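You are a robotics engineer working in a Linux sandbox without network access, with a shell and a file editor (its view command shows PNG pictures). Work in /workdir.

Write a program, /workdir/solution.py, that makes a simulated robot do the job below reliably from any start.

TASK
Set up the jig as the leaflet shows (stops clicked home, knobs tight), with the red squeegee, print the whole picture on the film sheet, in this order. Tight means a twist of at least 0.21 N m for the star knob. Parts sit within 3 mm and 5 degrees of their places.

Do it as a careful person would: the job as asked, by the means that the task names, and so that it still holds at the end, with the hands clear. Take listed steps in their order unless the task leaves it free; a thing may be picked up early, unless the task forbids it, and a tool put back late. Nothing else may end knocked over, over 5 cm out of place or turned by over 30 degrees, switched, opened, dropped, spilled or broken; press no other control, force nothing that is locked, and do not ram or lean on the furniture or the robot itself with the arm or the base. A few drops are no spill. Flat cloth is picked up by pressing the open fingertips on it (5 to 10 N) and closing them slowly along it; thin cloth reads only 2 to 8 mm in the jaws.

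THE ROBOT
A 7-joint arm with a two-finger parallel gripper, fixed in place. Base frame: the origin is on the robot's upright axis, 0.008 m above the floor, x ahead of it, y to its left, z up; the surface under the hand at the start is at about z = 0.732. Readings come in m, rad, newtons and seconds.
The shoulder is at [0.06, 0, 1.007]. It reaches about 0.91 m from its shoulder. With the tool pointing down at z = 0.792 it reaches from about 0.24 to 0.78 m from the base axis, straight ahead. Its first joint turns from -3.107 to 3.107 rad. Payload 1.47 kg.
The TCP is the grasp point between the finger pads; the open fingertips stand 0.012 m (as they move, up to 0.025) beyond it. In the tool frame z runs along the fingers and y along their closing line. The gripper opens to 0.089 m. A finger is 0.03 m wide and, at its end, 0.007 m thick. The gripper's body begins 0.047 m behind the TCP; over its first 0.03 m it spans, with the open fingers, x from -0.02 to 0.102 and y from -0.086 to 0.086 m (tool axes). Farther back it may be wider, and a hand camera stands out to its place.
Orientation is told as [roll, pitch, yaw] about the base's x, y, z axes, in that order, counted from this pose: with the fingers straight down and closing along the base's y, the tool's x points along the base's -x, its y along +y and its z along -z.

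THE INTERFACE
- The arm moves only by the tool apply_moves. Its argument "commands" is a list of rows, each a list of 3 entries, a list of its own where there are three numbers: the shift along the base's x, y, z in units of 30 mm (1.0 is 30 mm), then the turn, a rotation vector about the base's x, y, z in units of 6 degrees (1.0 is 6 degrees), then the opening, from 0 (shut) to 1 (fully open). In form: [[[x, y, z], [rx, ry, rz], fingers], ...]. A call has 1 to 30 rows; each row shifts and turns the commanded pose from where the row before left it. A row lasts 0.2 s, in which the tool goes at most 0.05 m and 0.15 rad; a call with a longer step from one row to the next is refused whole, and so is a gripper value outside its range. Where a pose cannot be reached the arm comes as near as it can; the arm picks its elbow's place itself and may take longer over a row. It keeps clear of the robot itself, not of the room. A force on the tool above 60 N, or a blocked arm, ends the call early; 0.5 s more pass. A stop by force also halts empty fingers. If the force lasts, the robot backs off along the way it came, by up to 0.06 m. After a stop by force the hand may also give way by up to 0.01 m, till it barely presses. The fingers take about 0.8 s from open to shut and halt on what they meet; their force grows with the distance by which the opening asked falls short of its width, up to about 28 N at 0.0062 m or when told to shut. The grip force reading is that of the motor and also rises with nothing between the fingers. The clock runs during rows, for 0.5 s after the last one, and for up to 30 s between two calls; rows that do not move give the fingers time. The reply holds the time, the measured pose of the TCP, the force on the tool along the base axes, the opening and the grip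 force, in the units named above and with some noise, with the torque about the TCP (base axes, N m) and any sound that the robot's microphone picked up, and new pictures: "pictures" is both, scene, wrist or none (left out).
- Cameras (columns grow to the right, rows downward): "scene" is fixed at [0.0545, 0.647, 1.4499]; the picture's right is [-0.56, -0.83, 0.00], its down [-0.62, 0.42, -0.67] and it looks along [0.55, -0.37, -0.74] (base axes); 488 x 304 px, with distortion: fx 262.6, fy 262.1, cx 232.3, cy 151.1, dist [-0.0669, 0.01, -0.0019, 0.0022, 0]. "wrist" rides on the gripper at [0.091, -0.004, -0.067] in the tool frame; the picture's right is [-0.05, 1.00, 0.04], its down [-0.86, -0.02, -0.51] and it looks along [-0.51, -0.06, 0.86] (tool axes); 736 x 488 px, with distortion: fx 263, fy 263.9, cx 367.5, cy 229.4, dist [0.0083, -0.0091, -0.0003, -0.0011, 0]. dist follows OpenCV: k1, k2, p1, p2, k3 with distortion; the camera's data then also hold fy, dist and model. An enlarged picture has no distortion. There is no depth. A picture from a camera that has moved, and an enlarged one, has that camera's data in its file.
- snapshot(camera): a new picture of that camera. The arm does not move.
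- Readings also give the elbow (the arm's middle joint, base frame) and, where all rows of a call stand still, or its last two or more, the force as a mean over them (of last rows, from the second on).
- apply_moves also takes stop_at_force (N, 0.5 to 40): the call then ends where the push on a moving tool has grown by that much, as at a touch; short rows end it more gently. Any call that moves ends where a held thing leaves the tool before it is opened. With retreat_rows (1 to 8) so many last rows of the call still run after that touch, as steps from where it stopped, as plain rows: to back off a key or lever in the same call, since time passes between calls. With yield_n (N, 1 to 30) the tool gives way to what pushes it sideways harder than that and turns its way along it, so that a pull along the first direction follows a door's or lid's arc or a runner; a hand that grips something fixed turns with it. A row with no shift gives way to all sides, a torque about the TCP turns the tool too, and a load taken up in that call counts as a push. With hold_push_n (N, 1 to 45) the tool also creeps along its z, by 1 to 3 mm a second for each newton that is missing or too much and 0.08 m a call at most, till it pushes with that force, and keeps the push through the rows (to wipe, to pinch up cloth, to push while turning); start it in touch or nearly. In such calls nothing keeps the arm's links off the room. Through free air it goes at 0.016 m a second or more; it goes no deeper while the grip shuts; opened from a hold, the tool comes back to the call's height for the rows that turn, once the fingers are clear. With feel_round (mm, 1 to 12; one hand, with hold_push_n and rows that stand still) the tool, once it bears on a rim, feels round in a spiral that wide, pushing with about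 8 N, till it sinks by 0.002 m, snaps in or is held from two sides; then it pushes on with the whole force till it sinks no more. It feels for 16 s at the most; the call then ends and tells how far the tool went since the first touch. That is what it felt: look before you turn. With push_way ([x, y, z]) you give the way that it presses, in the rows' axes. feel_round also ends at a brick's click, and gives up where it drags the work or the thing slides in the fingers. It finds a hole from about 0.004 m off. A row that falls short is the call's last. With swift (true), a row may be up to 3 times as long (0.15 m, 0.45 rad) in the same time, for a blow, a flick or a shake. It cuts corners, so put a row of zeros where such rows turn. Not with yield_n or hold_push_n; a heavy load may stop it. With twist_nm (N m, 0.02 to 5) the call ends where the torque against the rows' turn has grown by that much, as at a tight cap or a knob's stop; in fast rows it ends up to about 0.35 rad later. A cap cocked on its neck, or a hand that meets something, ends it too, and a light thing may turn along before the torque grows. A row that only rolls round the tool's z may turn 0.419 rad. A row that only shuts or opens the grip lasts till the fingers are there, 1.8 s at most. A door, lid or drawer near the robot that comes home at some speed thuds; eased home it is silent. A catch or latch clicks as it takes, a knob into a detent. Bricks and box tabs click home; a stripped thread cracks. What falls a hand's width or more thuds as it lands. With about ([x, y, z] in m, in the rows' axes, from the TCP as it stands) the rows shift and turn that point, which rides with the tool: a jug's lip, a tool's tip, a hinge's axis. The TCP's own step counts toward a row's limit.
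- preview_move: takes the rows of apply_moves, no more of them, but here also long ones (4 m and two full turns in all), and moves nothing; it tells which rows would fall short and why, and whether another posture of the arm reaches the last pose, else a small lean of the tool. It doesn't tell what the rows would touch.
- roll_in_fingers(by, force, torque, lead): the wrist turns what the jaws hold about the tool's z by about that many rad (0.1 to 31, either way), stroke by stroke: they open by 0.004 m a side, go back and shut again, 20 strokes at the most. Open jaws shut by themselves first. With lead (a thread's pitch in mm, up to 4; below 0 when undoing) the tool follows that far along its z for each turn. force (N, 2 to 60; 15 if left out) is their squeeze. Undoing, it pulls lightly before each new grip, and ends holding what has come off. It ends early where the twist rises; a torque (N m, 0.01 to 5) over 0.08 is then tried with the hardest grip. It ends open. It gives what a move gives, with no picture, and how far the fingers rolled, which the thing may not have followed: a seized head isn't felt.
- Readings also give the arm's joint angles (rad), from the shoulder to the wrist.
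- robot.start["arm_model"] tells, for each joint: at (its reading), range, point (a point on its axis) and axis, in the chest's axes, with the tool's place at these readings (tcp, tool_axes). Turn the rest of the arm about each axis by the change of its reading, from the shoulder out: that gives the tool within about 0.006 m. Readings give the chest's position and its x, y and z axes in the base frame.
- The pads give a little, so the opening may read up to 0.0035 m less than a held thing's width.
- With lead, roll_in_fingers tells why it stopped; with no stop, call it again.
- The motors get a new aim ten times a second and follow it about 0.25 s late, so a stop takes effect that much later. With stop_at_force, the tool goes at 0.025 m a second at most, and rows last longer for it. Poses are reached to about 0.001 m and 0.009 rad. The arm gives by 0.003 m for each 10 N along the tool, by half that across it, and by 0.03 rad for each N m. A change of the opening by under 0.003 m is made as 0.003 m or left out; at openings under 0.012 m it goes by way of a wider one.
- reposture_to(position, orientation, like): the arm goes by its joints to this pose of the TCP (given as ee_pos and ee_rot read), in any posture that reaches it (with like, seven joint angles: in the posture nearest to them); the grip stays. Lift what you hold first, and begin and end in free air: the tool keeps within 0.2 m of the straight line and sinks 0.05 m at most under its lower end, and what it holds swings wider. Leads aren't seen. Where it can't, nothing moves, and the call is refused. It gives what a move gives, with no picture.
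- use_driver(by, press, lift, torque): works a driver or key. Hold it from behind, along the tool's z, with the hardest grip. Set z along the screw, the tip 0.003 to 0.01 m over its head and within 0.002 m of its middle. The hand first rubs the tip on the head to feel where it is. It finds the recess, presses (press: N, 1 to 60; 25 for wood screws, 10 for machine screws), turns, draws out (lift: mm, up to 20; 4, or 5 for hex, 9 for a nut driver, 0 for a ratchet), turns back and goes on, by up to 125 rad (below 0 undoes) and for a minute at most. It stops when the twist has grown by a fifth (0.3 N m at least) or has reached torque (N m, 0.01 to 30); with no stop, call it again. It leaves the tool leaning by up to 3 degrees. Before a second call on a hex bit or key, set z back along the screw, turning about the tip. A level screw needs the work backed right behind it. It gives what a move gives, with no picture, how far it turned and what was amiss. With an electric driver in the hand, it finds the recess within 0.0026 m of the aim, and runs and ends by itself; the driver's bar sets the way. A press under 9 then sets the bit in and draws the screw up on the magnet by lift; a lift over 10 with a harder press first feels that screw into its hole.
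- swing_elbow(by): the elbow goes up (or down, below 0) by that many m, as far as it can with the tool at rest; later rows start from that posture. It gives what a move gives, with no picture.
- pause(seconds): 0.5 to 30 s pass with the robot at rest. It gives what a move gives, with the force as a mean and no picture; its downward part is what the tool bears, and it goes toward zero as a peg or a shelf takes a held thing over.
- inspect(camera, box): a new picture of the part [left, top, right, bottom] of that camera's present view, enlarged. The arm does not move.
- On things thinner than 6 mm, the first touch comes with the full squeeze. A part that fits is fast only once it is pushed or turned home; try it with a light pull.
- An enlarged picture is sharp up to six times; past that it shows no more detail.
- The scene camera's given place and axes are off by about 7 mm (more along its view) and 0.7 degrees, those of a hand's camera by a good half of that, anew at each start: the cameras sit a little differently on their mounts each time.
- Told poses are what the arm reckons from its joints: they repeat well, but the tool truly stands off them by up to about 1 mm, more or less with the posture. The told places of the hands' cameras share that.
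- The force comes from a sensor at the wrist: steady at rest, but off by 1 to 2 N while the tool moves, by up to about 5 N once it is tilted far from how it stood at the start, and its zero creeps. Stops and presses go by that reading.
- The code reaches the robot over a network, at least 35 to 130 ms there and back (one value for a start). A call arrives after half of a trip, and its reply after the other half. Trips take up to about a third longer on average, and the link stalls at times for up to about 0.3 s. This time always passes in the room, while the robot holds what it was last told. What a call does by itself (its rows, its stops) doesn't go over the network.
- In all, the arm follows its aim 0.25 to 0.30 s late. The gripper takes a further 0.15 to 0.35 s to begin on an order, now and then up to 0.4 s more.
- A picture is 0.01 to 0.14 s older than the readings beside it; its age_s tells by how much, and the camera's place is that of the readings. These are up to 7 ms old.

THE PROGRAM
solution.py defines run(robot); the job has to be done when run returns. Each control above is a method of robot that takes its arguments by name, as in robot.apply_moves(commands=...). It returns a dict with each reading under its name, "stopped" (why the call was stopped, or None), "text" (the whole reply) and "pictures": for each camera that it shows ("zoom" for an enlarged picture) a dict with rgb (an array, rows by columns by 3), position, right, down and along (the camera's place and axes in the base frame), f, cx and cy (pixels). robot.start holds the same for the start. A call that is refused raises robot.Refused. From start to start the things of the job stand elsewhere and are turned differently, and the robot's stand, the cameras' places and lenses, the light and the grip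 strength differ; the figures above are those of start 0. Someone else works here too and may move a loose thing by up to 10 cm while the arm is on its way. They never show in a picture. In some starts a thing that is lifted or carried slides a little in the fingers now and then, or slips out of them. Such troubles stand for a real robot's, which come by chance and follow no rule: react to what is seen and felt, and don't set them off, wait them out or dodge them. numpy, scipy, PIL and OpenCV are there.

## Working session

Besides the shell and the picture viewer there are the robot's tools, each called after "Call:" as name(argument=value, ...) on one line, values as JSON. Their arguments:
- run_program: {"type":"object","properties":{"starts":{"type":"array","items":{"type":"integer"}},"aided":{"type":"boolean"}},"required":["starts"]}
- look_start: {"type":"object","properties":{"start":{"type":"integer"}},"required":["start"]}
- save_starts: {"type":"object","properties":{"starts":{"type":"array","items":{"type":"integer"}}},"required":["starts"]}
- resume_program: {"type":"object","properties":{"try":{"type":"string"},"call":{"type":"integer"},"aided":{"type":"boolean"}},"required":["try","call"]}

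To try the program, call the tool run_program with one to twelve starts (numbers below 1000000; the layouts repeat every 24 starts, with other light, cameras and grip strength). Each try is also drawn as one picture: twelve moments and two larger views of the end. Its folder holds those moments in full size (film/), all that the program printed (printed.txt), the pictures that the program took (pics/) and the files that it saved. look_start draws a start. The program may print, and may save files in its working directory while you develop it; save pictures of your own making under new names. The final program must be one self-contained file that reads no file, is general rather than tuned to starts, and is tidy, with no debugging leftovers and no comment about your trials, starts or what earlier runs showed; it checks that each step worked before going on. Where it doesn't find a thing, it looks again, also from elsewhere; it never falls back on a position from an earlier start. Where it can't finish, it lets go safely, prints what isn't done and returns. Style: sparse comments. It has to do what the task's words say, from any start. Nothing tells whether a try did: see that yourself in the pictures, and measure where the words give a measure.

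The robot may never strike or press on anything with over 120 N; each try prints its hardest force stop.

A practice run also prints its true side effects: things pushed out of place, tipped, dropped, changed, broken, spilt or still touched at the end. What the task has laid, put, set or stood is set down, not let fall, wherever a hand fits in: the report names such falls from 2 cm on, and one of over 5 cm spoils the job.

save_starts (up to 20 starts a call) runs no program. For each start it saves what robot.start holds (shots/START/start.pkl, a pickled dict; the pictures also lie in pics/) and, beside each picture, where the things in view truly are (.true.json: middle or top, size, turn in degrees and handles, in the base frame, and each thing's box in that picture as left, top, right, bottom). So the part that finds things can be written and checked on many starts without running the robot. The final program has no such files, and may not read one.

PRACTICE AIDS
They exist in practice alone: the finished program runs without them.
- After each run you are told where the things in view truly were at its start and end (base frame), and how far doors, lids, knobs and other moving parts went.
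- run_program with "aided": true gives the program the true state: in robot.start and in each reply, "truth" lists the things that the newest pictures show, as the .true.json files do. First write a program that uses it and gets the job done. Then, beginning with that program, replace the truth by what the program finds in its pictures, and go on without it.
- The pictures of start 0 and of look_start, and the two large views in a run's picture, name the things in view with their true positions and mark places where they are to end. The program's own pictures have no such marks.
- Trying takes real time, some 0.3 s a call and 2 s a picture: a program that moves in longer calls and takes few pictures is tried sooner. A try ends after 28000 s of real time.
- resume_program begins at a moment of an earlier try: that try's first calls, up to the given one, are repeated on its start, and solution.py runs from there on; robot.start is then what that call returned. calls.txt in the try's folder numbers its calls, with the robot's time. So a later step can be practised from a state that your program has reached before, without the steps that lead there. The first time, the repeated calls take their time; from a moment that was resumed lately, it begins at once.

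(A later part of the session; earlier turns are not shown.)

View /workdir/v/scene0.png

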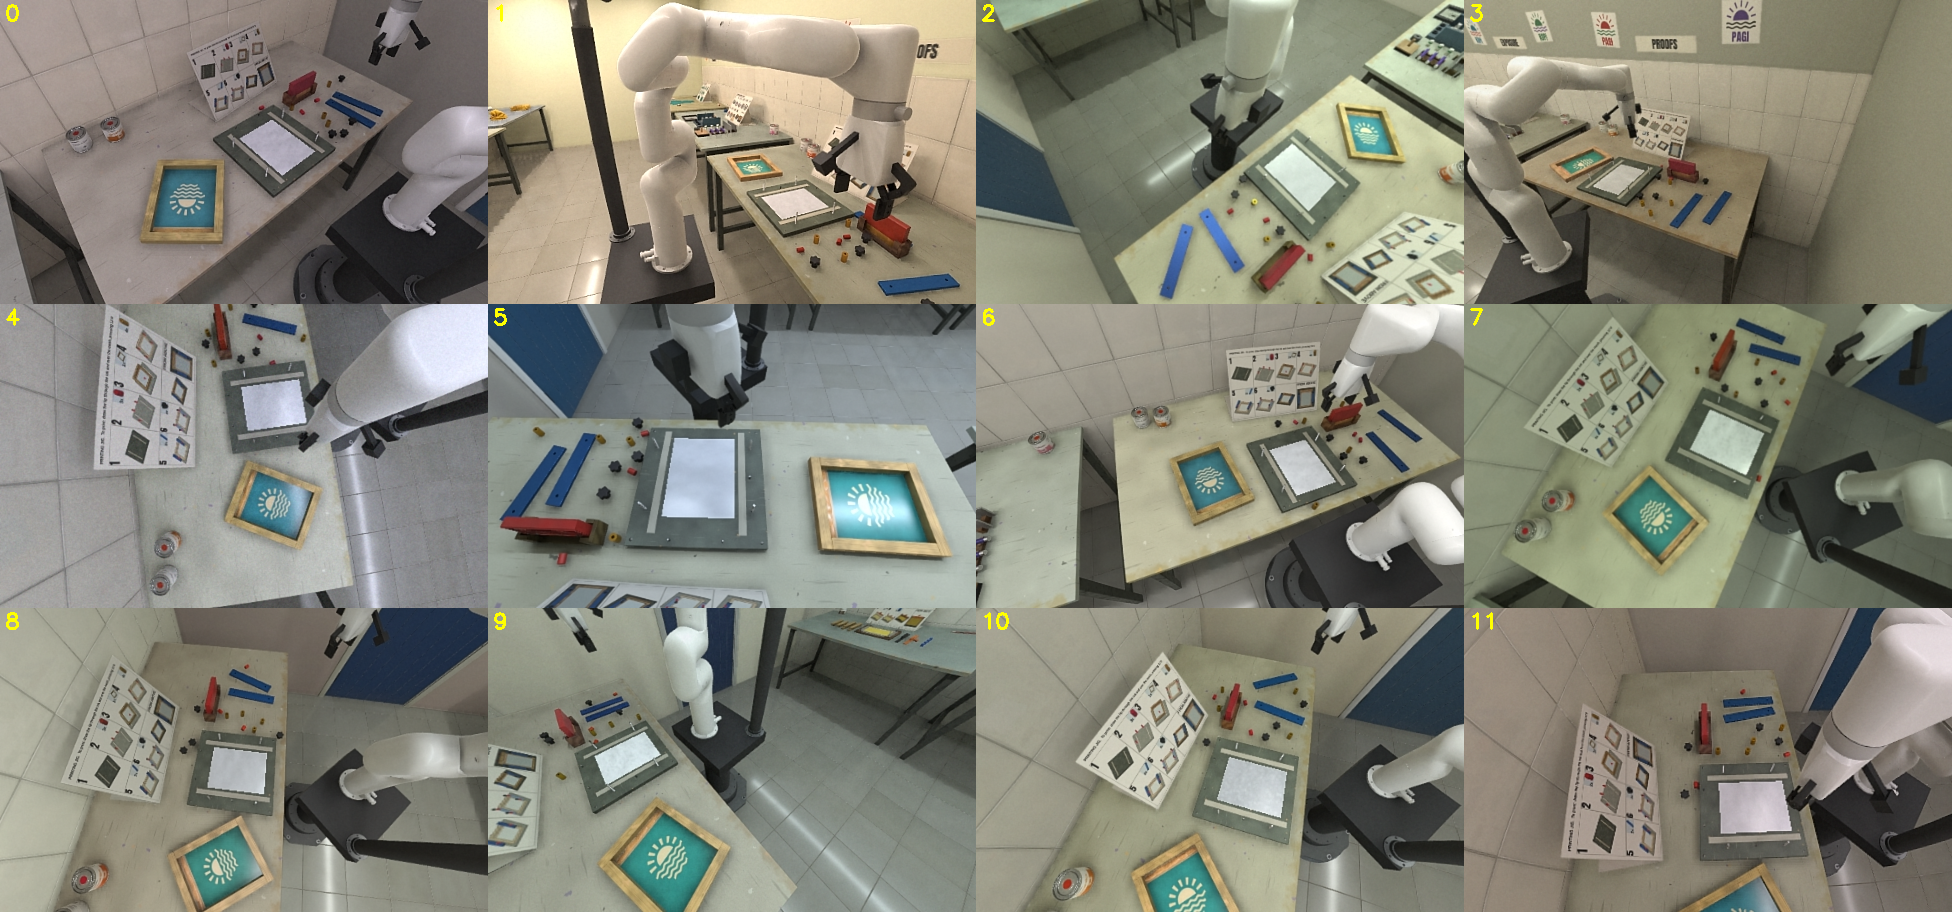

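View /workdir/v/wrist0.png

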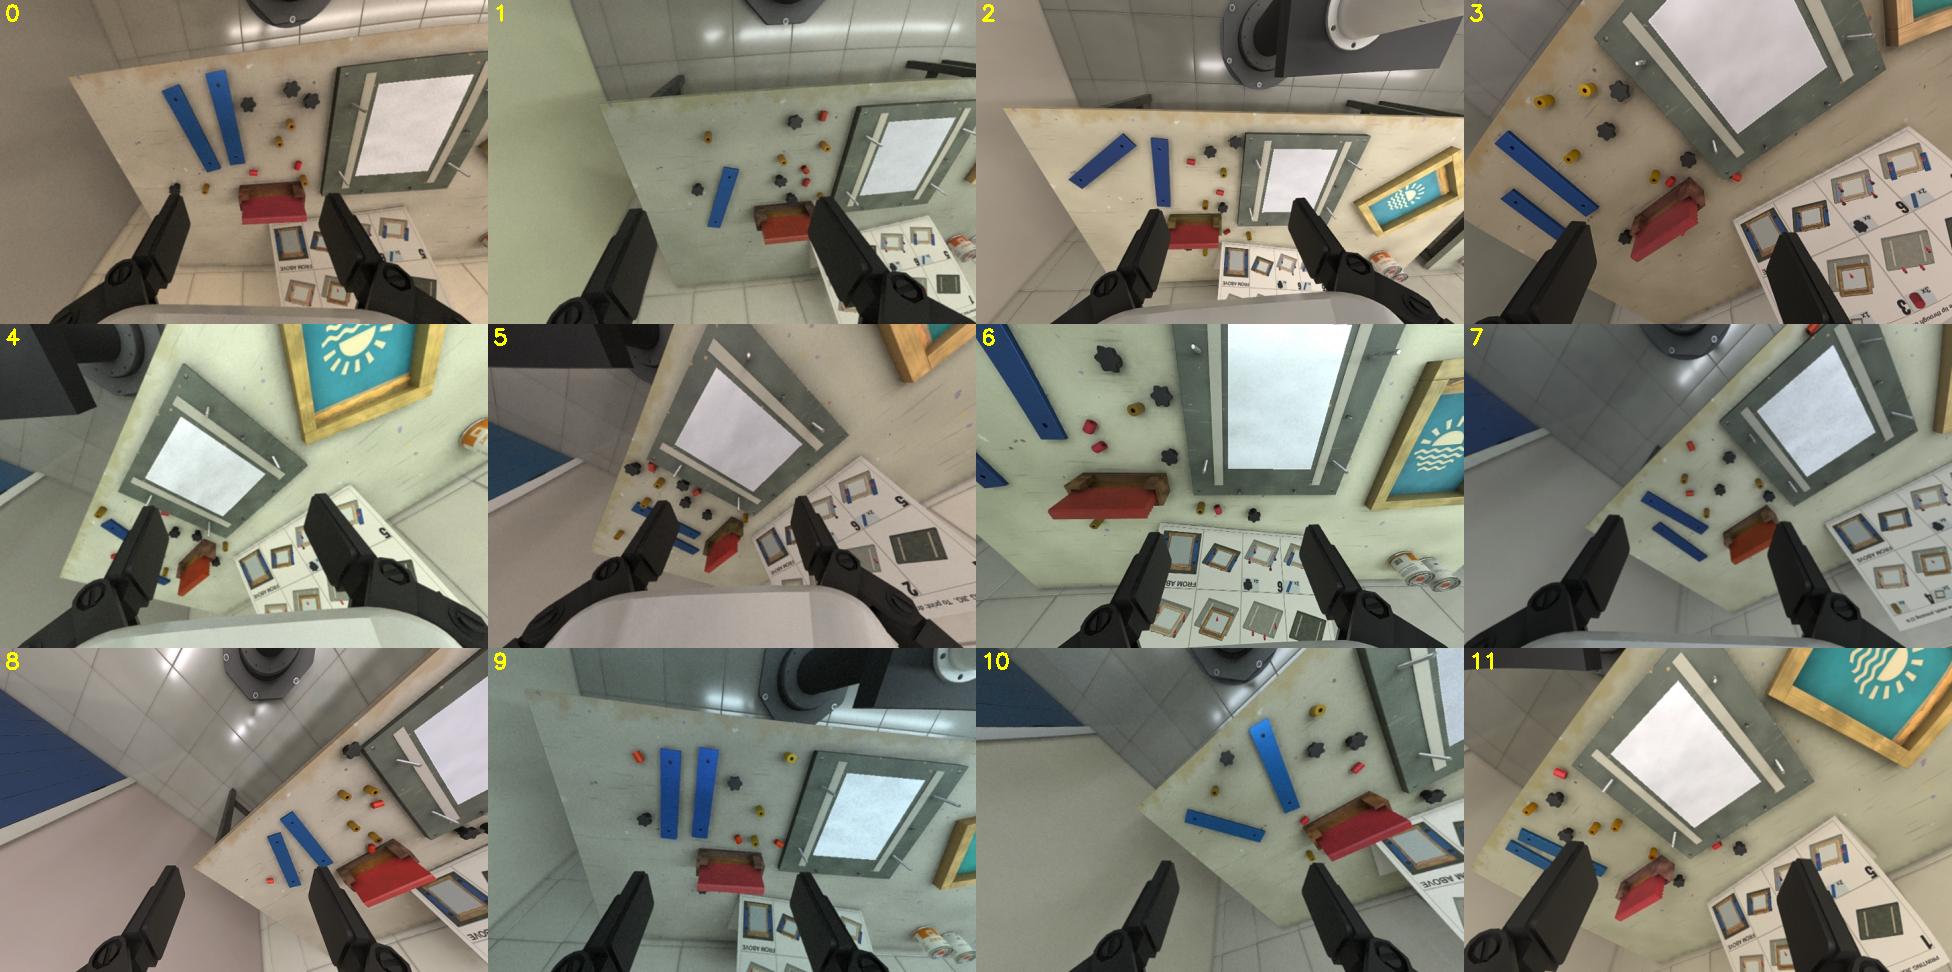

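View /workdir/v/wrist1.png

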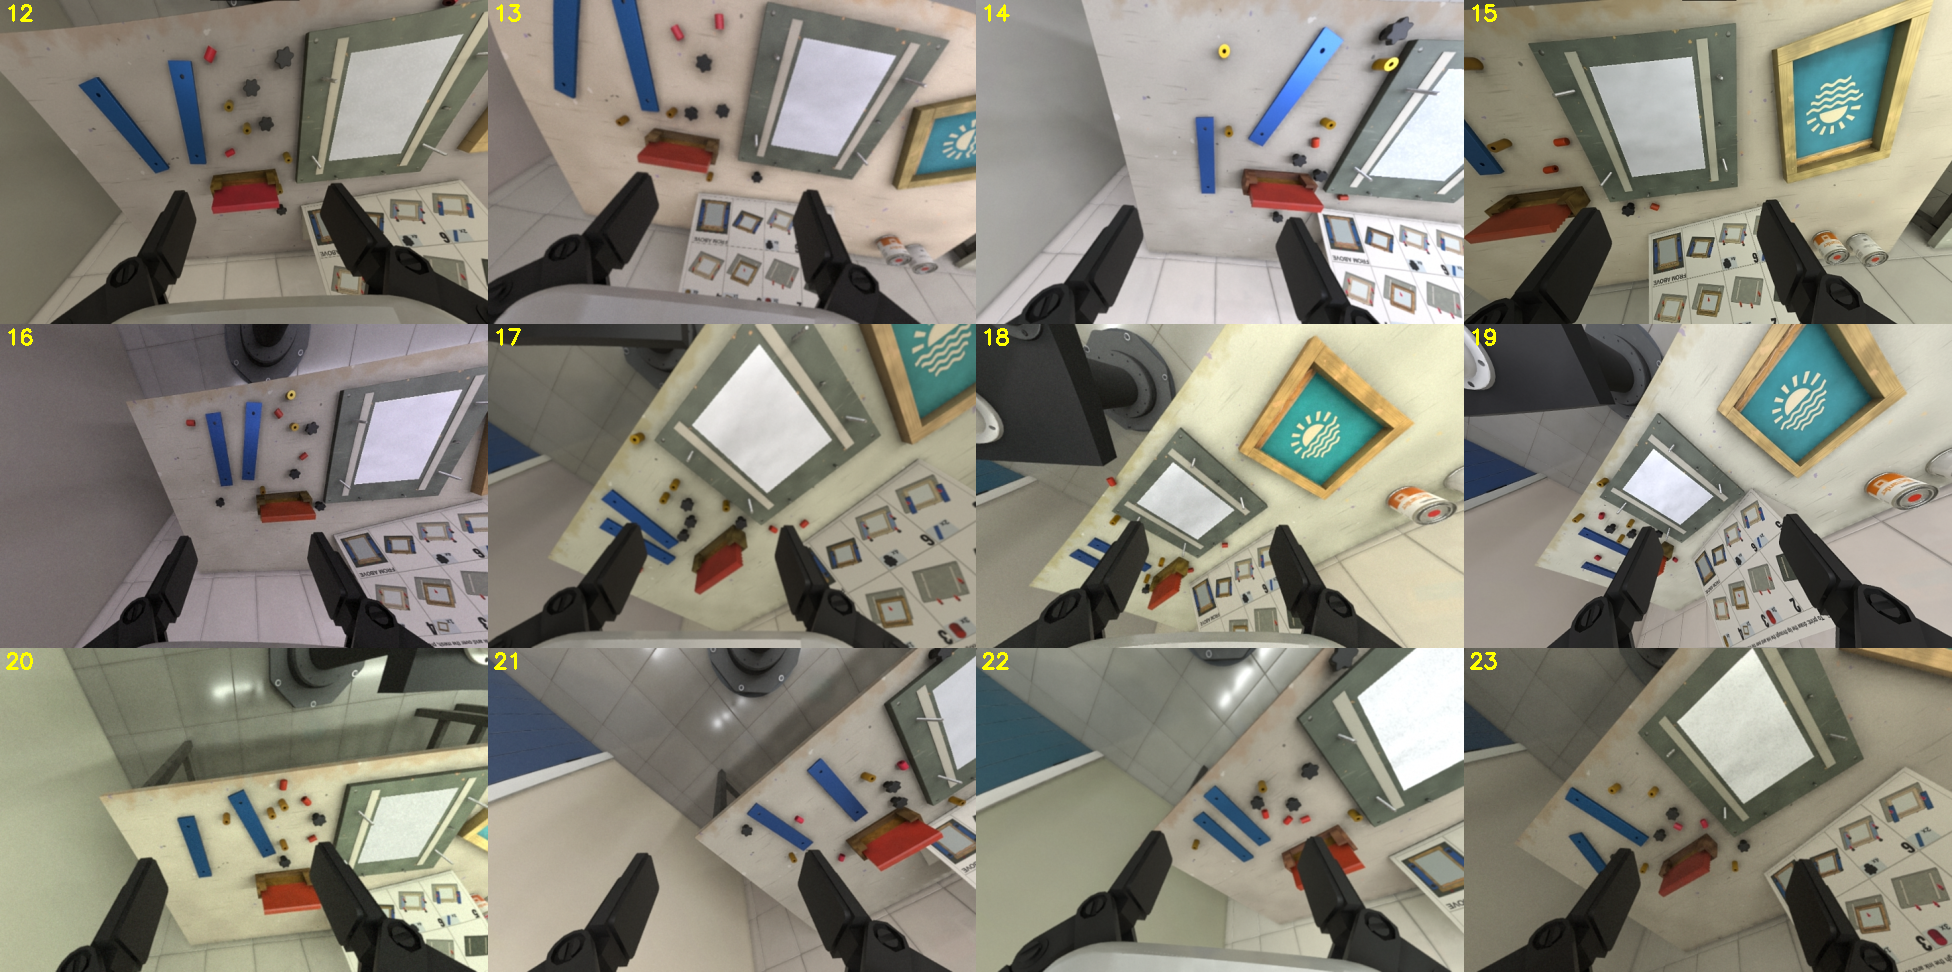

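```bash
cd /workdir; cat > dev/base0.py <<'E'
import numpy as np, cv2, pickle
from scipy.spatial.transform import Rotation as Rot
R0=np.diag([-1.,1.,-1.])
def rv(v): return Rot.from_rotvec(v).as_matrix()
def Rz(a): return rv([0,0,a])
def Ry(a): return rv([0,a,0])
def Rx(a): return rv([a,0,0])
class Arm:
    def __init__(s,robot):
        s.r=robot; s.take(robot.start); s.cp=s.p.copy(); s.cR=s.R.copy(); s.g=min(1,s.w/0.0888); s.n=0
    def take(s,d):
        s.d=d
        if 'ee_pos' in d:
            s.p=np.array(d['ee_pos']); s.R=Rot.from_euler('xyz',d['ee_rot']).as_matrix()@R0; s.w=d['grip_width']; s.F=np.array(d['force'])
        return d
    def go(s,p=None,R=None,g=None,step=0.04,rstep=0.13,hold=0,**kw):
        p=s.cp if p is None else np.array(p,float); R=s.cR if R is None else R
        if g is not None: s.g=g
        dp=p-s.cp; dr=Rot.from_matrix(R@s.cR.T).as_rotvec()
        n=max(1,int(np.ceil(max(np.linalg.norm(dp)/step,np.linalg.norm(dr)/rstep))))
        rows=[[list(dp/n/0.03),list(np.degrees(dr/n)/6),s.g]]*n+[[[0,0,0],[0,0,0],s.g]]*hold
        for i in range(0,len(rows),30):
            d=s.take(s.r.apply_moves(commands=rows[i:i+30],**kw))
            if d['stopped']: print('STOP',d['stopped']); s.cp=s.p.copy(); s.cR=s.R.copy(); return d
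        s.cp=p;s.cR=R
        return d
    def save(s,name,pic):
        pickle.dump(dict(pic,p=s.p,R=s.R),open(name+'.pkl','wb')); cv2.imwrite(name+'.png',pic['rgb'][:,:,::-1])
    def snap(s,name,cam='wrist'):
        d=s.r.snapshot(camera=cam); pic=d['pictures'][cam]; s.save(name,pic); return pic
    def zoom(s,name,box,cam='wrist'):
        d=s.r.inspect(camera=cam,box=[int(v) for v in box]); pic=d['pictures']['zoom']; s.save(name,pic); return d
def proj(pic,P):
    d=np.asarray(P)-pic['position']; z=d@pic['along']
    return np.stack([pic['cx']+pic['f']*(d@pic['right'])/z,pic['cy']+pic['f']*(d@pic['down'])/z],-1)
E
cat dev/base0.py > solution.py; cat >> solution.py <<'E'
def run(robot):
    a=Arm(robot)
    d=a.go([0.62,0.10,1.0],Ry(-0.5)@R0)
    print(d['text']); print(d.keys())
    pic=a.snap('l0')
    print(a.zoom('l1',[150,50,586,340])['text'])
    d=a.zoom('l2',[200,60,400,200]); print({k:v for k,v in d['pictures']['zoom'].items() if k!='rgb'},d['pictures']['zoom']['rgb'].shape, d.keys())
    print(d.get('truth'))
    d=a.go([0.52,0.14,0.95],Ry(0.45)@R0)
    print(d['text'])
    a.snap('j0')
    d=a.go([0.57,-0.13,0.85],Ry(0.3)@R0)
    a.snap('p0')
    d=a.go([0.50,0.5,0.95],Ry(0.45)@R0)
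    a.snap('s0')
E
```

```text
(no output)
```

Call:
run_program(starts=[0], aided=true)

```text
start 0: the program ran to its end; ended at 12 s after 10 calls; force stops 0; side effects: none; picture: runs/004_start0/film.png
truly, at the start (base frame, m): teal printing screen middle [0.483, 0.517, 0.745], turned 56.0 degrees; brass spacer middle [0.624, -0.059, 0.746], turned 92.0 degrees; brass spacer middle [0.466, -0.109, 0.746], turned -10.0 degrees; brass spacer middle [0.508, -0.131, 0.746], turned 160.0 degrees; brass spacer middle [0.651, -0.326, 0.746], turned 72.0 degrees; clamp bar middle [0.465, -0.247, 0.737], turned -82.0 degrees; clamp bar middle [0.487, -0.328, 0.737], turned -73.0 degrees; register stop middle [0.601, -0.192, 0.74], turned -80.0 degrees; register stop middle [0.58, -0.079, 0.74], turned 170.0 degrees; star knob middle [0.418, -0.199, 0.745], turned 90.0 degrees; star knob middle [0.415, -0.074, 0.745], turned -97.0 degrees; star knob middle [0.392, -0.115, 0.745], turned 98.0 degrees; star knob middle [0.649, -0.411, 0.745], turned -14.0 degrees; red squeegee middle [0.667, -0.146, 0.789], turned -86.0 degrees; film sheet middle [0.492, 0.141, 0.75], its own corners [[0.375, 0.218, 0.75], [0.389, 0.048, 0.75], [0.608, 0.065, 0.75], [0.595, 0.235, 0.75]], 100% lying open
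truly, at the end (base frame, m): teal printing screen middle [0.483, 0.517, 0.745], turned 56.0 degrees; brass spacer middle [0.624, -0.059, 0.746], turned 92.0 degrees; brass spacer middle [0.466, -0.109, 0.746], turned -10.0 degrees; brass spacer middle [0.508, -0.131, 0.746], turned 160.0 degrees; clamp bar middle [0.465, -0.247, 0.737], turned -82.0 degrees; register stop middle [0.601, -0.192, 0.74], turned -80.0 degrees; register stop middle [0.58, -0.079, 0.74], turned 170.0 degrees; register stop middle [0.698, 0.045, 0.74], turned 89.0 degrees; star knob middle [0.418, -0.199, 0.745], turned 90.0 degrees; star knob middle [0.415, -0.074, 0.745], turned -97.0 degrees; star knob middle [0.392, -0.115, 0.745], turned 98.0 degrees; star knob middle [0.649, -0.411, 0.745], turned -14.0 degrees; red squeegee middle [0.667, -0.146, 0.789], turned -86.0 degrees; film sheet middle [0.492, 0.141, 0.75], its own corners [[0.375, 0.218, 0.75], [0.389, 0.048, 0.75], [0.608, 0.065, 0.75], [0.595, 0.235, 0.75]], 100% lying open; leaflet middle [0.862, 0.07, 0.859], turned -79.0 degrees
: -10.0, 'tilt': 0, 'foot_top_z': [0.732, 0.759]}, {'name': 'brass spacer', 'centre': [0.508, -0.131, 0.746], 'size': [0.018, 0.018, 0.027], 'yaw': 160.0, 'tilt': 0, 'foot_top_z': [0.732, 0.759]}, {'name': 'brass spacer', 'centre': [0.651, -0.326, 0.746], 'size': [0.018, 0.018, 0.027], 'yaw': 72.0, 'tilt': 0, 'foot_top_z': [0.732, 0.759]}, {'name': 'clamp bar', 'centre': [0.465, -0.247, 0.737], 'size': [0.04, 0.22, 0.009], 'yaw': -82.0, 'tilt': 0, 'foot_top_z': [0.732, 0.741]}, {'name': 'clamp bar', 'centre': [0.487, -0.328, 0.737], 'size': [0.04, 0.22, 0.009], 'yaw': -73.0, 'tilt': 0, 'foot_top_z': [0.732, 0.741]}, {'name': 'register stop', 'centre': [0.601, -0.192, 0.74], 'size': [0.016, 0.016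, 0.021], 'yaw': -80.0, 'tilt': 90, 'foot_top_z': [0.732, 0.748]}, {'name': 'register stop', 'centre': [0.58, -0.079, 0.74], 'size': [0.016, 0.016, 0.021], 'yaw': 170.0, 'tilt': 90, 'foot_top_z': [0.732, 0.748]}, {'name': 'register stop', 'centre': [0.698, 0.045, 0.74], 'size': [0.016, 0.016, 0.021], 'yaw': 89.0, 'tilt': 90, 'foot_top_z': [0.732, 0.748]}, {'name': 'star knob', 'centre': [0.418, -0.199, 0.745], 'size': [0.033, 0.029, 0.026], 'yaw': 90.0, 'tilt': 0, 'foot_top_z': [0.732, 0.758]}, {'name': 'star knob', 'centre': [0.415, -0.074, 0.745], 'size': [0.033, 0.029, 0.026], 'yaw': -97.0, 'tilt': 0, 'foot_top_z': [0.732, 0.758]}, {'name': 'star knob', 'centre': [0.392, -0.115, 0.745], 'size': [0.033, 0.029, 0.026], 'yaw': 98.0, 'tilt': 0, 'foot_top_z': [0.732, 0.758]}, {'name': 'star knob', 'centre': [0.649, -0.411, 0.745], 'size': [0.033, 0.029, 0.026], 'yaw': -14.0, 'tilt': 0, 'foot_top_z': [0.732, 0.758]}, {'name': 'red squeegee', 'centre': [0.667, -0.146, 0.789], 'size': [0.15, 0.098, 0.022], 'yaw': -86.0, 'tilt': 90, 'foot_top_z': [0.74, 0.838]}, {'name': 'film sheet', 'centre': [0.492, 0.141, 0.75], 'corners': [[0.608, 0.065, 0.75], [0.595, 0.235, 0.75], [0.375, 0.218, 0.75], [0.389, 0.048, 0.75]], 'top_z': 0.751, 'own_corners': [[0.375, 0.218, 0.75], [0.389, 0.048, 0.75], [0.608, 0.065, 0.75], [0.595, 0.235, 0.75]], 'lies_open': 1.0}]
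time_s: 6.5
ee_pos: [0.5205, 0.1401, 0.9491]
ee_rot: [0.002, 0.449, 0.002]
force: [0.4, -0.3, 0.5]
ft_torque: [0.04, 0.02, -0.02]
grip_width: 0.0888
grasp_force: 0.0
joint angles: [-2.107, -0.728, 1.99, 1.471, 0.602, 1.817, 2.986]
elbow: [0.209, 0.1569, 1.211]
joints allow a turn about the tool's z of: [0.349, -6.283]
chest position: [-0.0001, -0.0001, 1.0071]
chest axes: [[1.0, 0.0, 0.0], [0.0, 1.0, 0.0], [0.0, 0.0, 1.0]]
```

```bash
cd /workdir; ls runs/004_start0 runs/004_start0/*/; cut -c1-700 runs/004_start0/printed.txt; cat runs/004_start0/calls.txt | cut -c1-200
```

```text
runs/004_start0:
calls.txt
film
film.png
j0.pkl
j0.png
l0.pkl
l0.png
l1.pkl
l1.png
l2.pkl
l2.png
p0.pkl
p0.png
pics
printed.txt
s0.pkl
s0.png
solution.py

runs/004_start0/film/:
00_0s.png
01_0s.png
02_7s.png
03_7s.png
04_7s.png
05_7s.png
06_12s.png
07_12s.png
08_12s.png
09_12s.png
10_12s.png
11_12s.png

runs/004_start0/pics/:
000_scene.json
000_scene.png
000_wrist.json
000_wrist.png
002_wrist.json
002_wrist.png
003_zoom.json
003_zoom.png
004_zoom.json
004_zoom.png
007_wrist.json
007_wrist.png
009_wrist.json
009_wrist.png
012_wrist.json
012_wrist.png
time_s: 3.4
ee_pos: [0.6206, 0.0985, 0.9993]
ee_rot: [0.0, -0.499, 0.0]
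force: [-0.4, 0.0, -0.3]
ft_torque: [-0.01, -0.09, -0.01]
grip_width: 0.0888
grasp_force: 0.0
joint angles: [-1.452, -0.307, 1.583, 2.114, 0.403, 0.555, 3.056]
elbow: [0.102, 0.0952, 1.286]
joints allow a turn about the tool's z of: [0.349, -6.283]
chest position: [-0.0001, -0.0001, 1.0071]
chest axes: [[1.0, 0.0, 0.0], [0.0, 1.0, 0.0], [0.0, 0.0, 1.0]]
dict_keys(['stopped', 'text', 'time_s', 'ee_pos', 'ee_rot', 'force', 'ft_torque', 'grip_width', 'grasp_force', 'joint angles', 'elbow', "joints allow a turn about the tool's z of", 'chest position', 'chest axes', 'truth', 'pictures'])
1.68 times; it has an f, cx and cy of its own
{'position': array([0.5089, 0.0943, 1.0137]), 'right': array([ 0.0571,  0.9983, -0.0089]), 'down': array([ 0.5075, -0.0213,  0.8614]), 'along': array([ 0.8598, -0.0538, -0.5078]), 'f': 917.9, 'cx': 602.2, 'cy': 588.0, 'age_s': 0.035} (486, 736, 3) dict_keys(['stopped', 'text', '3.49 times; it has an f, cx and cy of its own', 'truth', 'pictures'])
[{'name': 'teal printing screen', 'centre': [0.483, 0.517, 0.745], 'size': [0.23, 0.29, 0.025], 'yaw': 56.0, 'tilt': 0, 'foot_top_z': [0.732, 0.757]}, {'name': 'brass spacer', 'centre': [0.624, -0.059, 0.746], 'size': [0.018, 0.018, 0.027], 'yaw': 92.0, 'tilt': 0, 'foot_top_z': [0.732, 0.759]}, {'name': 'brass spacer', 'centre': [0.466, -0.109, 0.746], 'size': [0.018, 0.018, 0.027], 'yaw': -10.0, 'tilt': 0, 'foot_top_z': [0.732, 0.759]}, {'name': 'brass spacer', 'centre': [0.508, -0.131, 0.746], 'size': [0.018, 0.018, 0.027], 'yaw': 160.0, 'tilt': 0, 'foot_top_z': [0.732, 0.759]}, {'name': 'brass spacer', 'centre': [0.651, -0.326, 0.746], 'size': [0.018, 0.018, 0.027], 'yaw': 72.0, 'tilt': 0
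time_s: 6.5
ee_pos: [0.5205, 0.1401, 0.9491]
ee_rot: [0.002, 0.449, 0.002]
force: [0.4, -0.3, 0.5]
ft_torque: [0.04, 0.02, -0.02]
grip_width: 0.0888
grasp_force: 0.0
joint angles: [-2.107, -0.728, 1.99, 1.471, 0.602, 1.817, 2.986]
elbow: [0.209, 0.1569, 1.211]
joints allow a turn about the tool's z of: [0.349, -6.283]
chest position: [-0.0001, -0.0001, 1.0071]
chest axes: [[1.0, 0.0, 0.0], [0.0, 1.0, 0.0], [0.0, 0.0, 1.0]]
1 3.4 s apply_moves
2 3.4 s snapshot
3 3.5 s inspect
4 3.5 s inspect
5 6.5 s apply_moves
6 6.6 s snapshot
7 9.0 s apply_moves
8 9.0 s snapshot
9 12.2 s apply_moves
10 12.2 s snapshot
```

View /workdir/runs/004_start0/film.png

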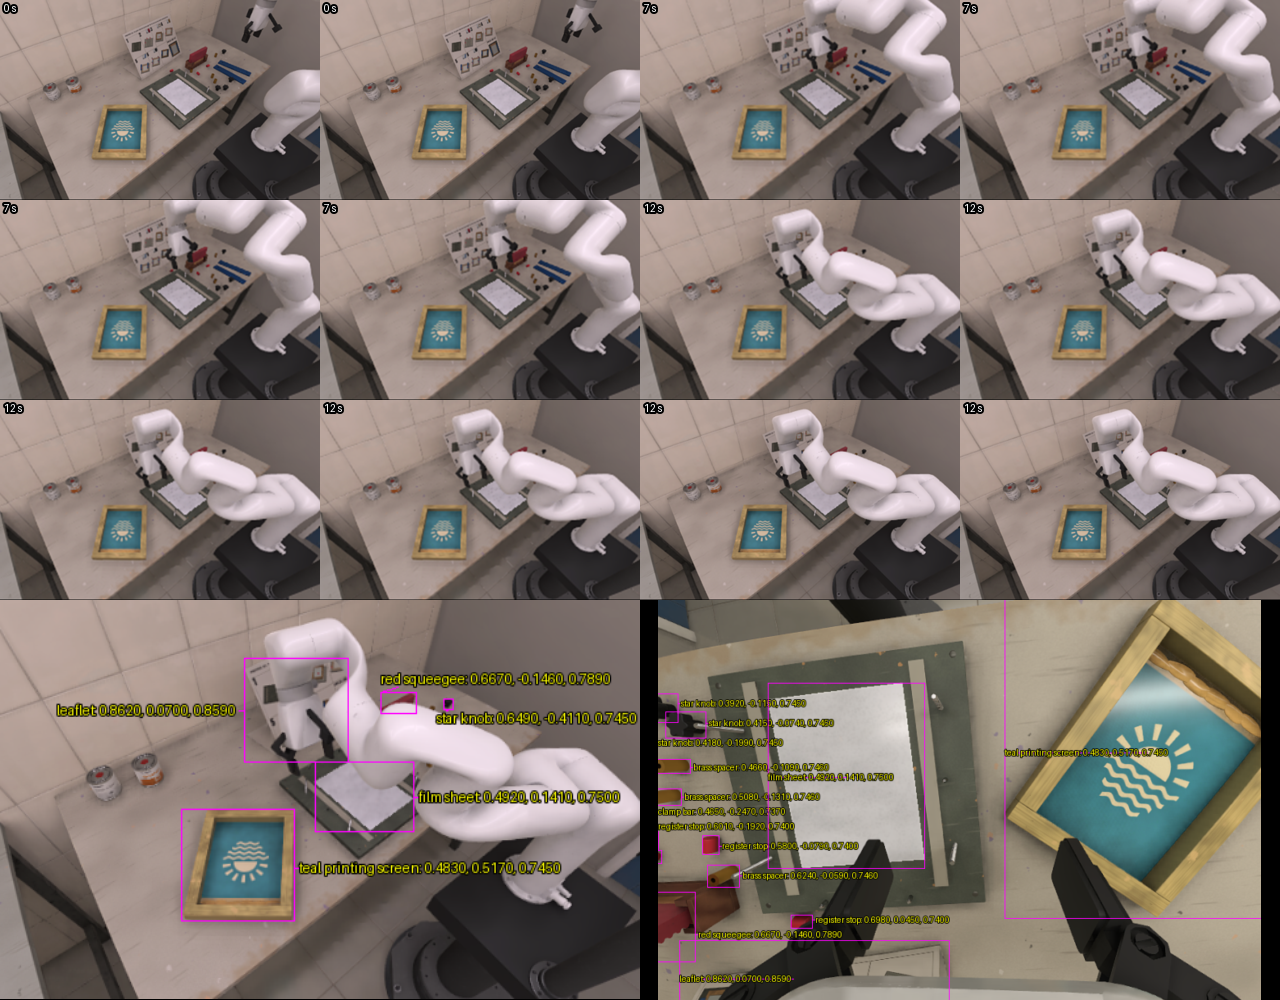

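```bash
cd /workdir; python3 -c "
import cv2,numpy as np
r='runs/004_start0/'
ims=[cv2.resize(cv2.imread(r+n+'.png'),(736,488)) for n in ('l0','l1','j0','p0')]
ims[0]=ims[0][::-1,::-1];ims[1]=ims[1][::-1,::-1]
cv2.imwrite('v/a.png',np.vstack([np.hstack(ims[:2]),np.hstack(ims[2:])]))"
```

```text
(no output)
```

View /workdir/v/a.png

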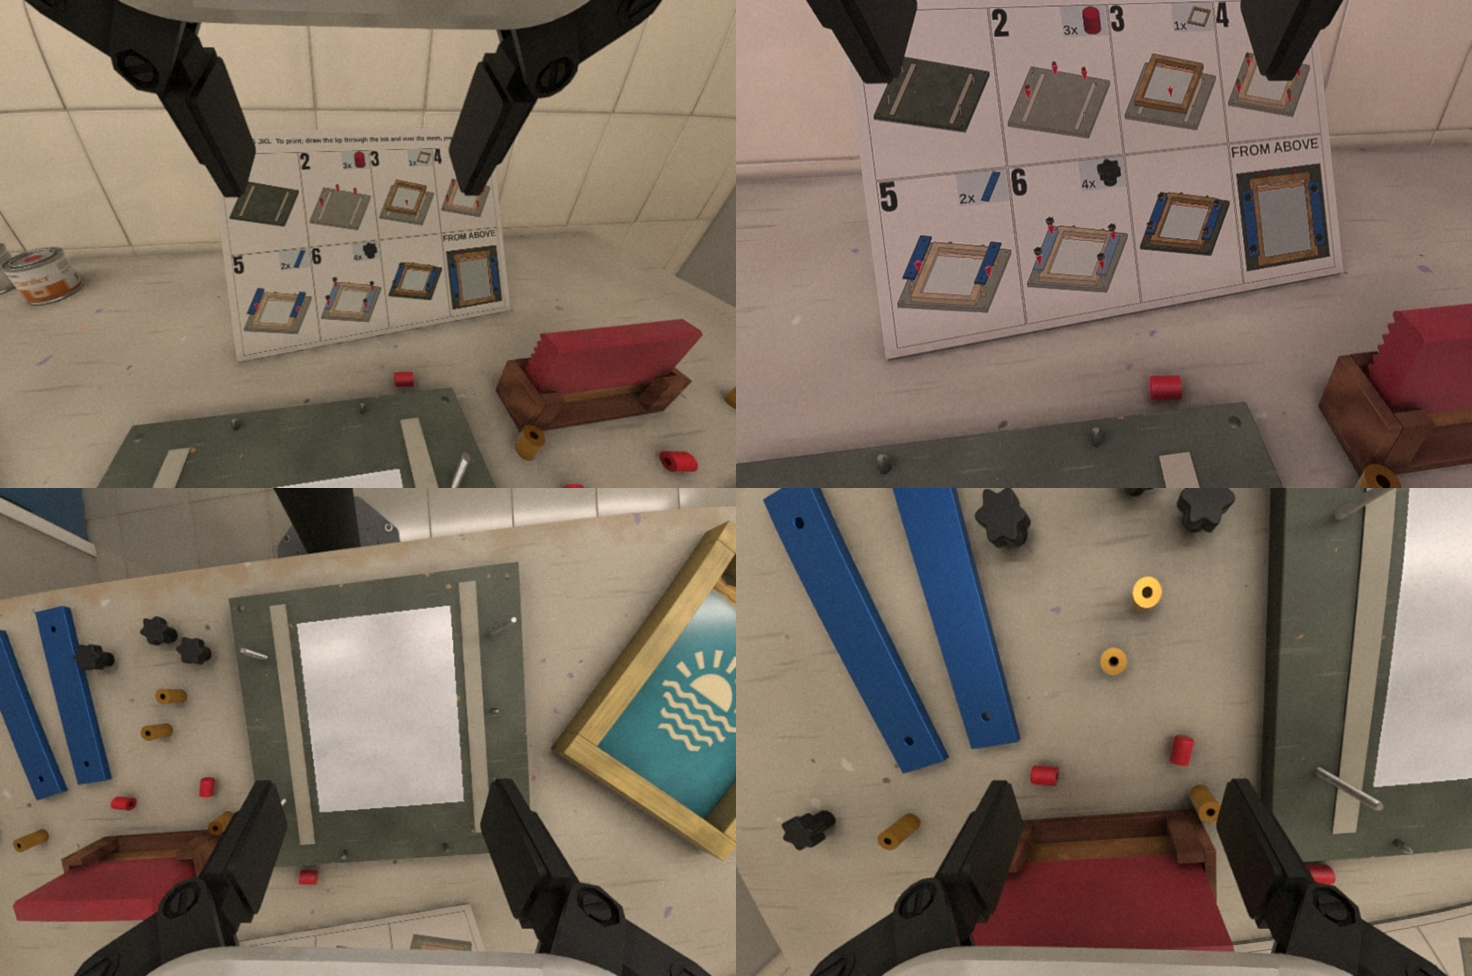

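```bash
cd /workdir; cat dev/base0.py > solution.py; cat >> solution.py <<'E'
def zat(a,name,pic,P,w=122):
    u,v=proj(pic,P); h=w*2/3
    u=np.clip(u,w/2,735-w/2); v=np.clip(v,h/2,487-h/2)
    a.zoom(name,[u-w/2,v-h/2,u+w/2,v+h/2])
def run(robot):
    a=Arm(robot)
    d=a.go([0.64,0.03,1.06],Rz(0.15)@Ry(-0.5)@R0)
    pic=a.snap('l0')
    c=np.array([0.862,0.07,0.859]); ey=Rz(np.radians(11))@[0,1,0]; up=Rz(np.radians(11))@[0.45,0,0.89]
    zat(a,'h0',pic,c+ey*0.1+up*0.1,200)
    zat(a,'h1',pic,c-ey*0.1+up*0.1,200)
    for i in range(4):
        for j in range(2):
            zat(a,f'c{j}{i}',pic,c+ey*(0.14-0.093*i)+up*(0.05-0.115*j),130)
    d=a.go([0.52,0.14,0.93],Rz(0.1)@R0)
    pic=a.snap('j0')
    J=np.array([0.492,0.141,0.75]); Rj=Rz(np.radians(4.5))
    for i,q in enumerate([(0.153,0.06,0.005),(0.153,-0.06,0.005),(0,0.123,0.005),(0.09,-0.13,0.03),(-0.09,0.13,0.03)]):
        zat(a,f'j{i+1}',pic,J+Rj@q)
    d=a.go([0.55,-0.13,0.88],R0)
    pic=a.snap('p0')
    for i,q in enumerate([[0.601,-0.192,0.74],[0.58,-0.079,0.74],[0.508,-0.131,0.746],[0.418,-0.199,0.745],[0.649, -0.411, 0.745]]):
        zat(a,f'p{i+1}',pic,q)
    zat(a,'p6',pic,[0.667,-0.146,0.77],400)
E
```

```text
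(no output)
```

Call:
run_program(starts=[0])

```text
start 0: the program ran to its end; ended at 9 s after 27 calls; force stops 0; side effects: none; picture: runs/005_start0/film.png
truly, at the start (base frame, m): teal printing screen middle [0.483, 0.517, 0.745], turned 56.0 degrees; brass spacer middle [0.624, -0.059, 0.746], turned 92.0 degrees; brass spacer middle [0.466, -0.109, 0.746], turned -10.0 degrees; brass spacer middle [0.508, -0.131, 0.746], turned 160.0 degrees; brass spacer middle [0.651, -0.326, 0.746], turned 72.0 degrees; clamp bar middle [0.465, -0.247, 0.737], turned -82.0 degrees; clamp bar middle [0.487, -0.328, 0.737], turned -73.0 degrees; register stop middle [0.601, -0.192, 0.74], turned -80.0 degrees; register stop middle [0.58, -0.079, 0.74], turned 170.0 degrees; star knob middle [0.418, -0.199, 0.745], turned 90.0 degrees; star knob middle [0.415, -0.074, 0.745], turned -97.0 degrees; star knob middle [0.392, -0.115, 0.745], turned 98.0 degrees; star knob middle [0.649, -0.411, 0.745], turned -14.0 degrees; red squeegee middle [0.667, -0.146, 0.789], turned -86.0 degrees; film sheet middle [0.492, 0.141, 0.75], its own corners [[0.375, 0.218, 0.75], [0.389, 0.048, 0.75], [0.608, 0.065, 0.75], [0.595, 0.235, 0.75]], 100% lying open
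truly, at the end (base frame, m): teal printing screen middle [0.483, 0.517, 0.745], turned 56.0 degrees; brass spacer middle [0.624, -0.059, 0.746], turned 92.0 degrees; brass spacer middle [0.466, -0.109, 0.746], turned -10.0 degrees; brass spacer middle [0.508, -0.131, 0.746], turned 160.0 degrees; brass spacer middle [0.651, -0.326, 0.746], turned 72.0 degrees; clamp bar middle [0.465, -0.247, 0.737], turned -82.0 degrees; clamp bar middle [0.487, -0.328, 0.737], turned -73.0 degrees; register stop middle [0.601, -0.192, 0.74], turned -80.0 degrees; register stop middle [0.58, -0.079, 0.74], turned 170.0 degrees; register stop middle [0.698, 0.045, 0.74], turned 89.0 degrees; star knob middle [0.418, -0.199, 0.745], turned 90.0 degrees; star knob middle [0.415, -0.074, 0.745], turned -97.0 degrees; star knob middle [0.392, -0.115, 0.745], turned 98.0 degrees; star knob middle [0.649, -0.411, 0.745], turned -14.0 degrees; red squeegee middle [0.667, -0.146, 0.789], turned -86.0 degrees; film sheet middle [0.492, 0.141, 0.75], its own corners [[0.375, 0.218, 0.75], [0.389, 0.048, 0.75], [0.608, 0.065, 0.75], [0.595, 0.235, 0.75]], 100% lying open
```

```bash
cd /workdir; cat > dev/m.py <<'E'
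import cv2,numpy as np,sys,glob,os
# m.py out ncols width flip files...
out,nc,w,flip=sys.argv[1],int(sys.argv[2]),int(sys.argv[3]),int(sys.argv[4])
ims=[]
for f in sys.argv[5:]:
    im=cv2.imread(f)
    h=w*2//3
    s=min(w/im.shape[1],h/im.shape[0])
    im=cv2.resize(im,None,fx=s,fy=s,interpolation=cv2.INTER_AREA if s<1 else cv2.INTER_CUBIC)[:h,:w]
    if flip: im=im[::-1,::-1]
    o=np.zeros((h,w,3),np.uint8); o[:im.shape[0],:im.shape[1]]=im
    cv2.putText(o,'/'.join(f.split('/')[-2:])[:-4],(3,12),0,0.4,(0,255,255),1)
    ims.append(o)
while len(ims)%nc: ims.append(ims[0]*0)
cv2.imwrite(out,np.vstack([np.hstack(ims[i:i+nc]) for i in range(0,len(ims),nc)]))
E
r=runs/005_start0; python3 dev/m.py v/a.png 2 736 1 $r/h?.png $r/c01.png $r/c02.png $r/c12.png $r/c13.png;  python3 dev/m.py v/b.png 4 460 0 $r/j[1-5].png $r/p?.png
```

```text
(no output)
```

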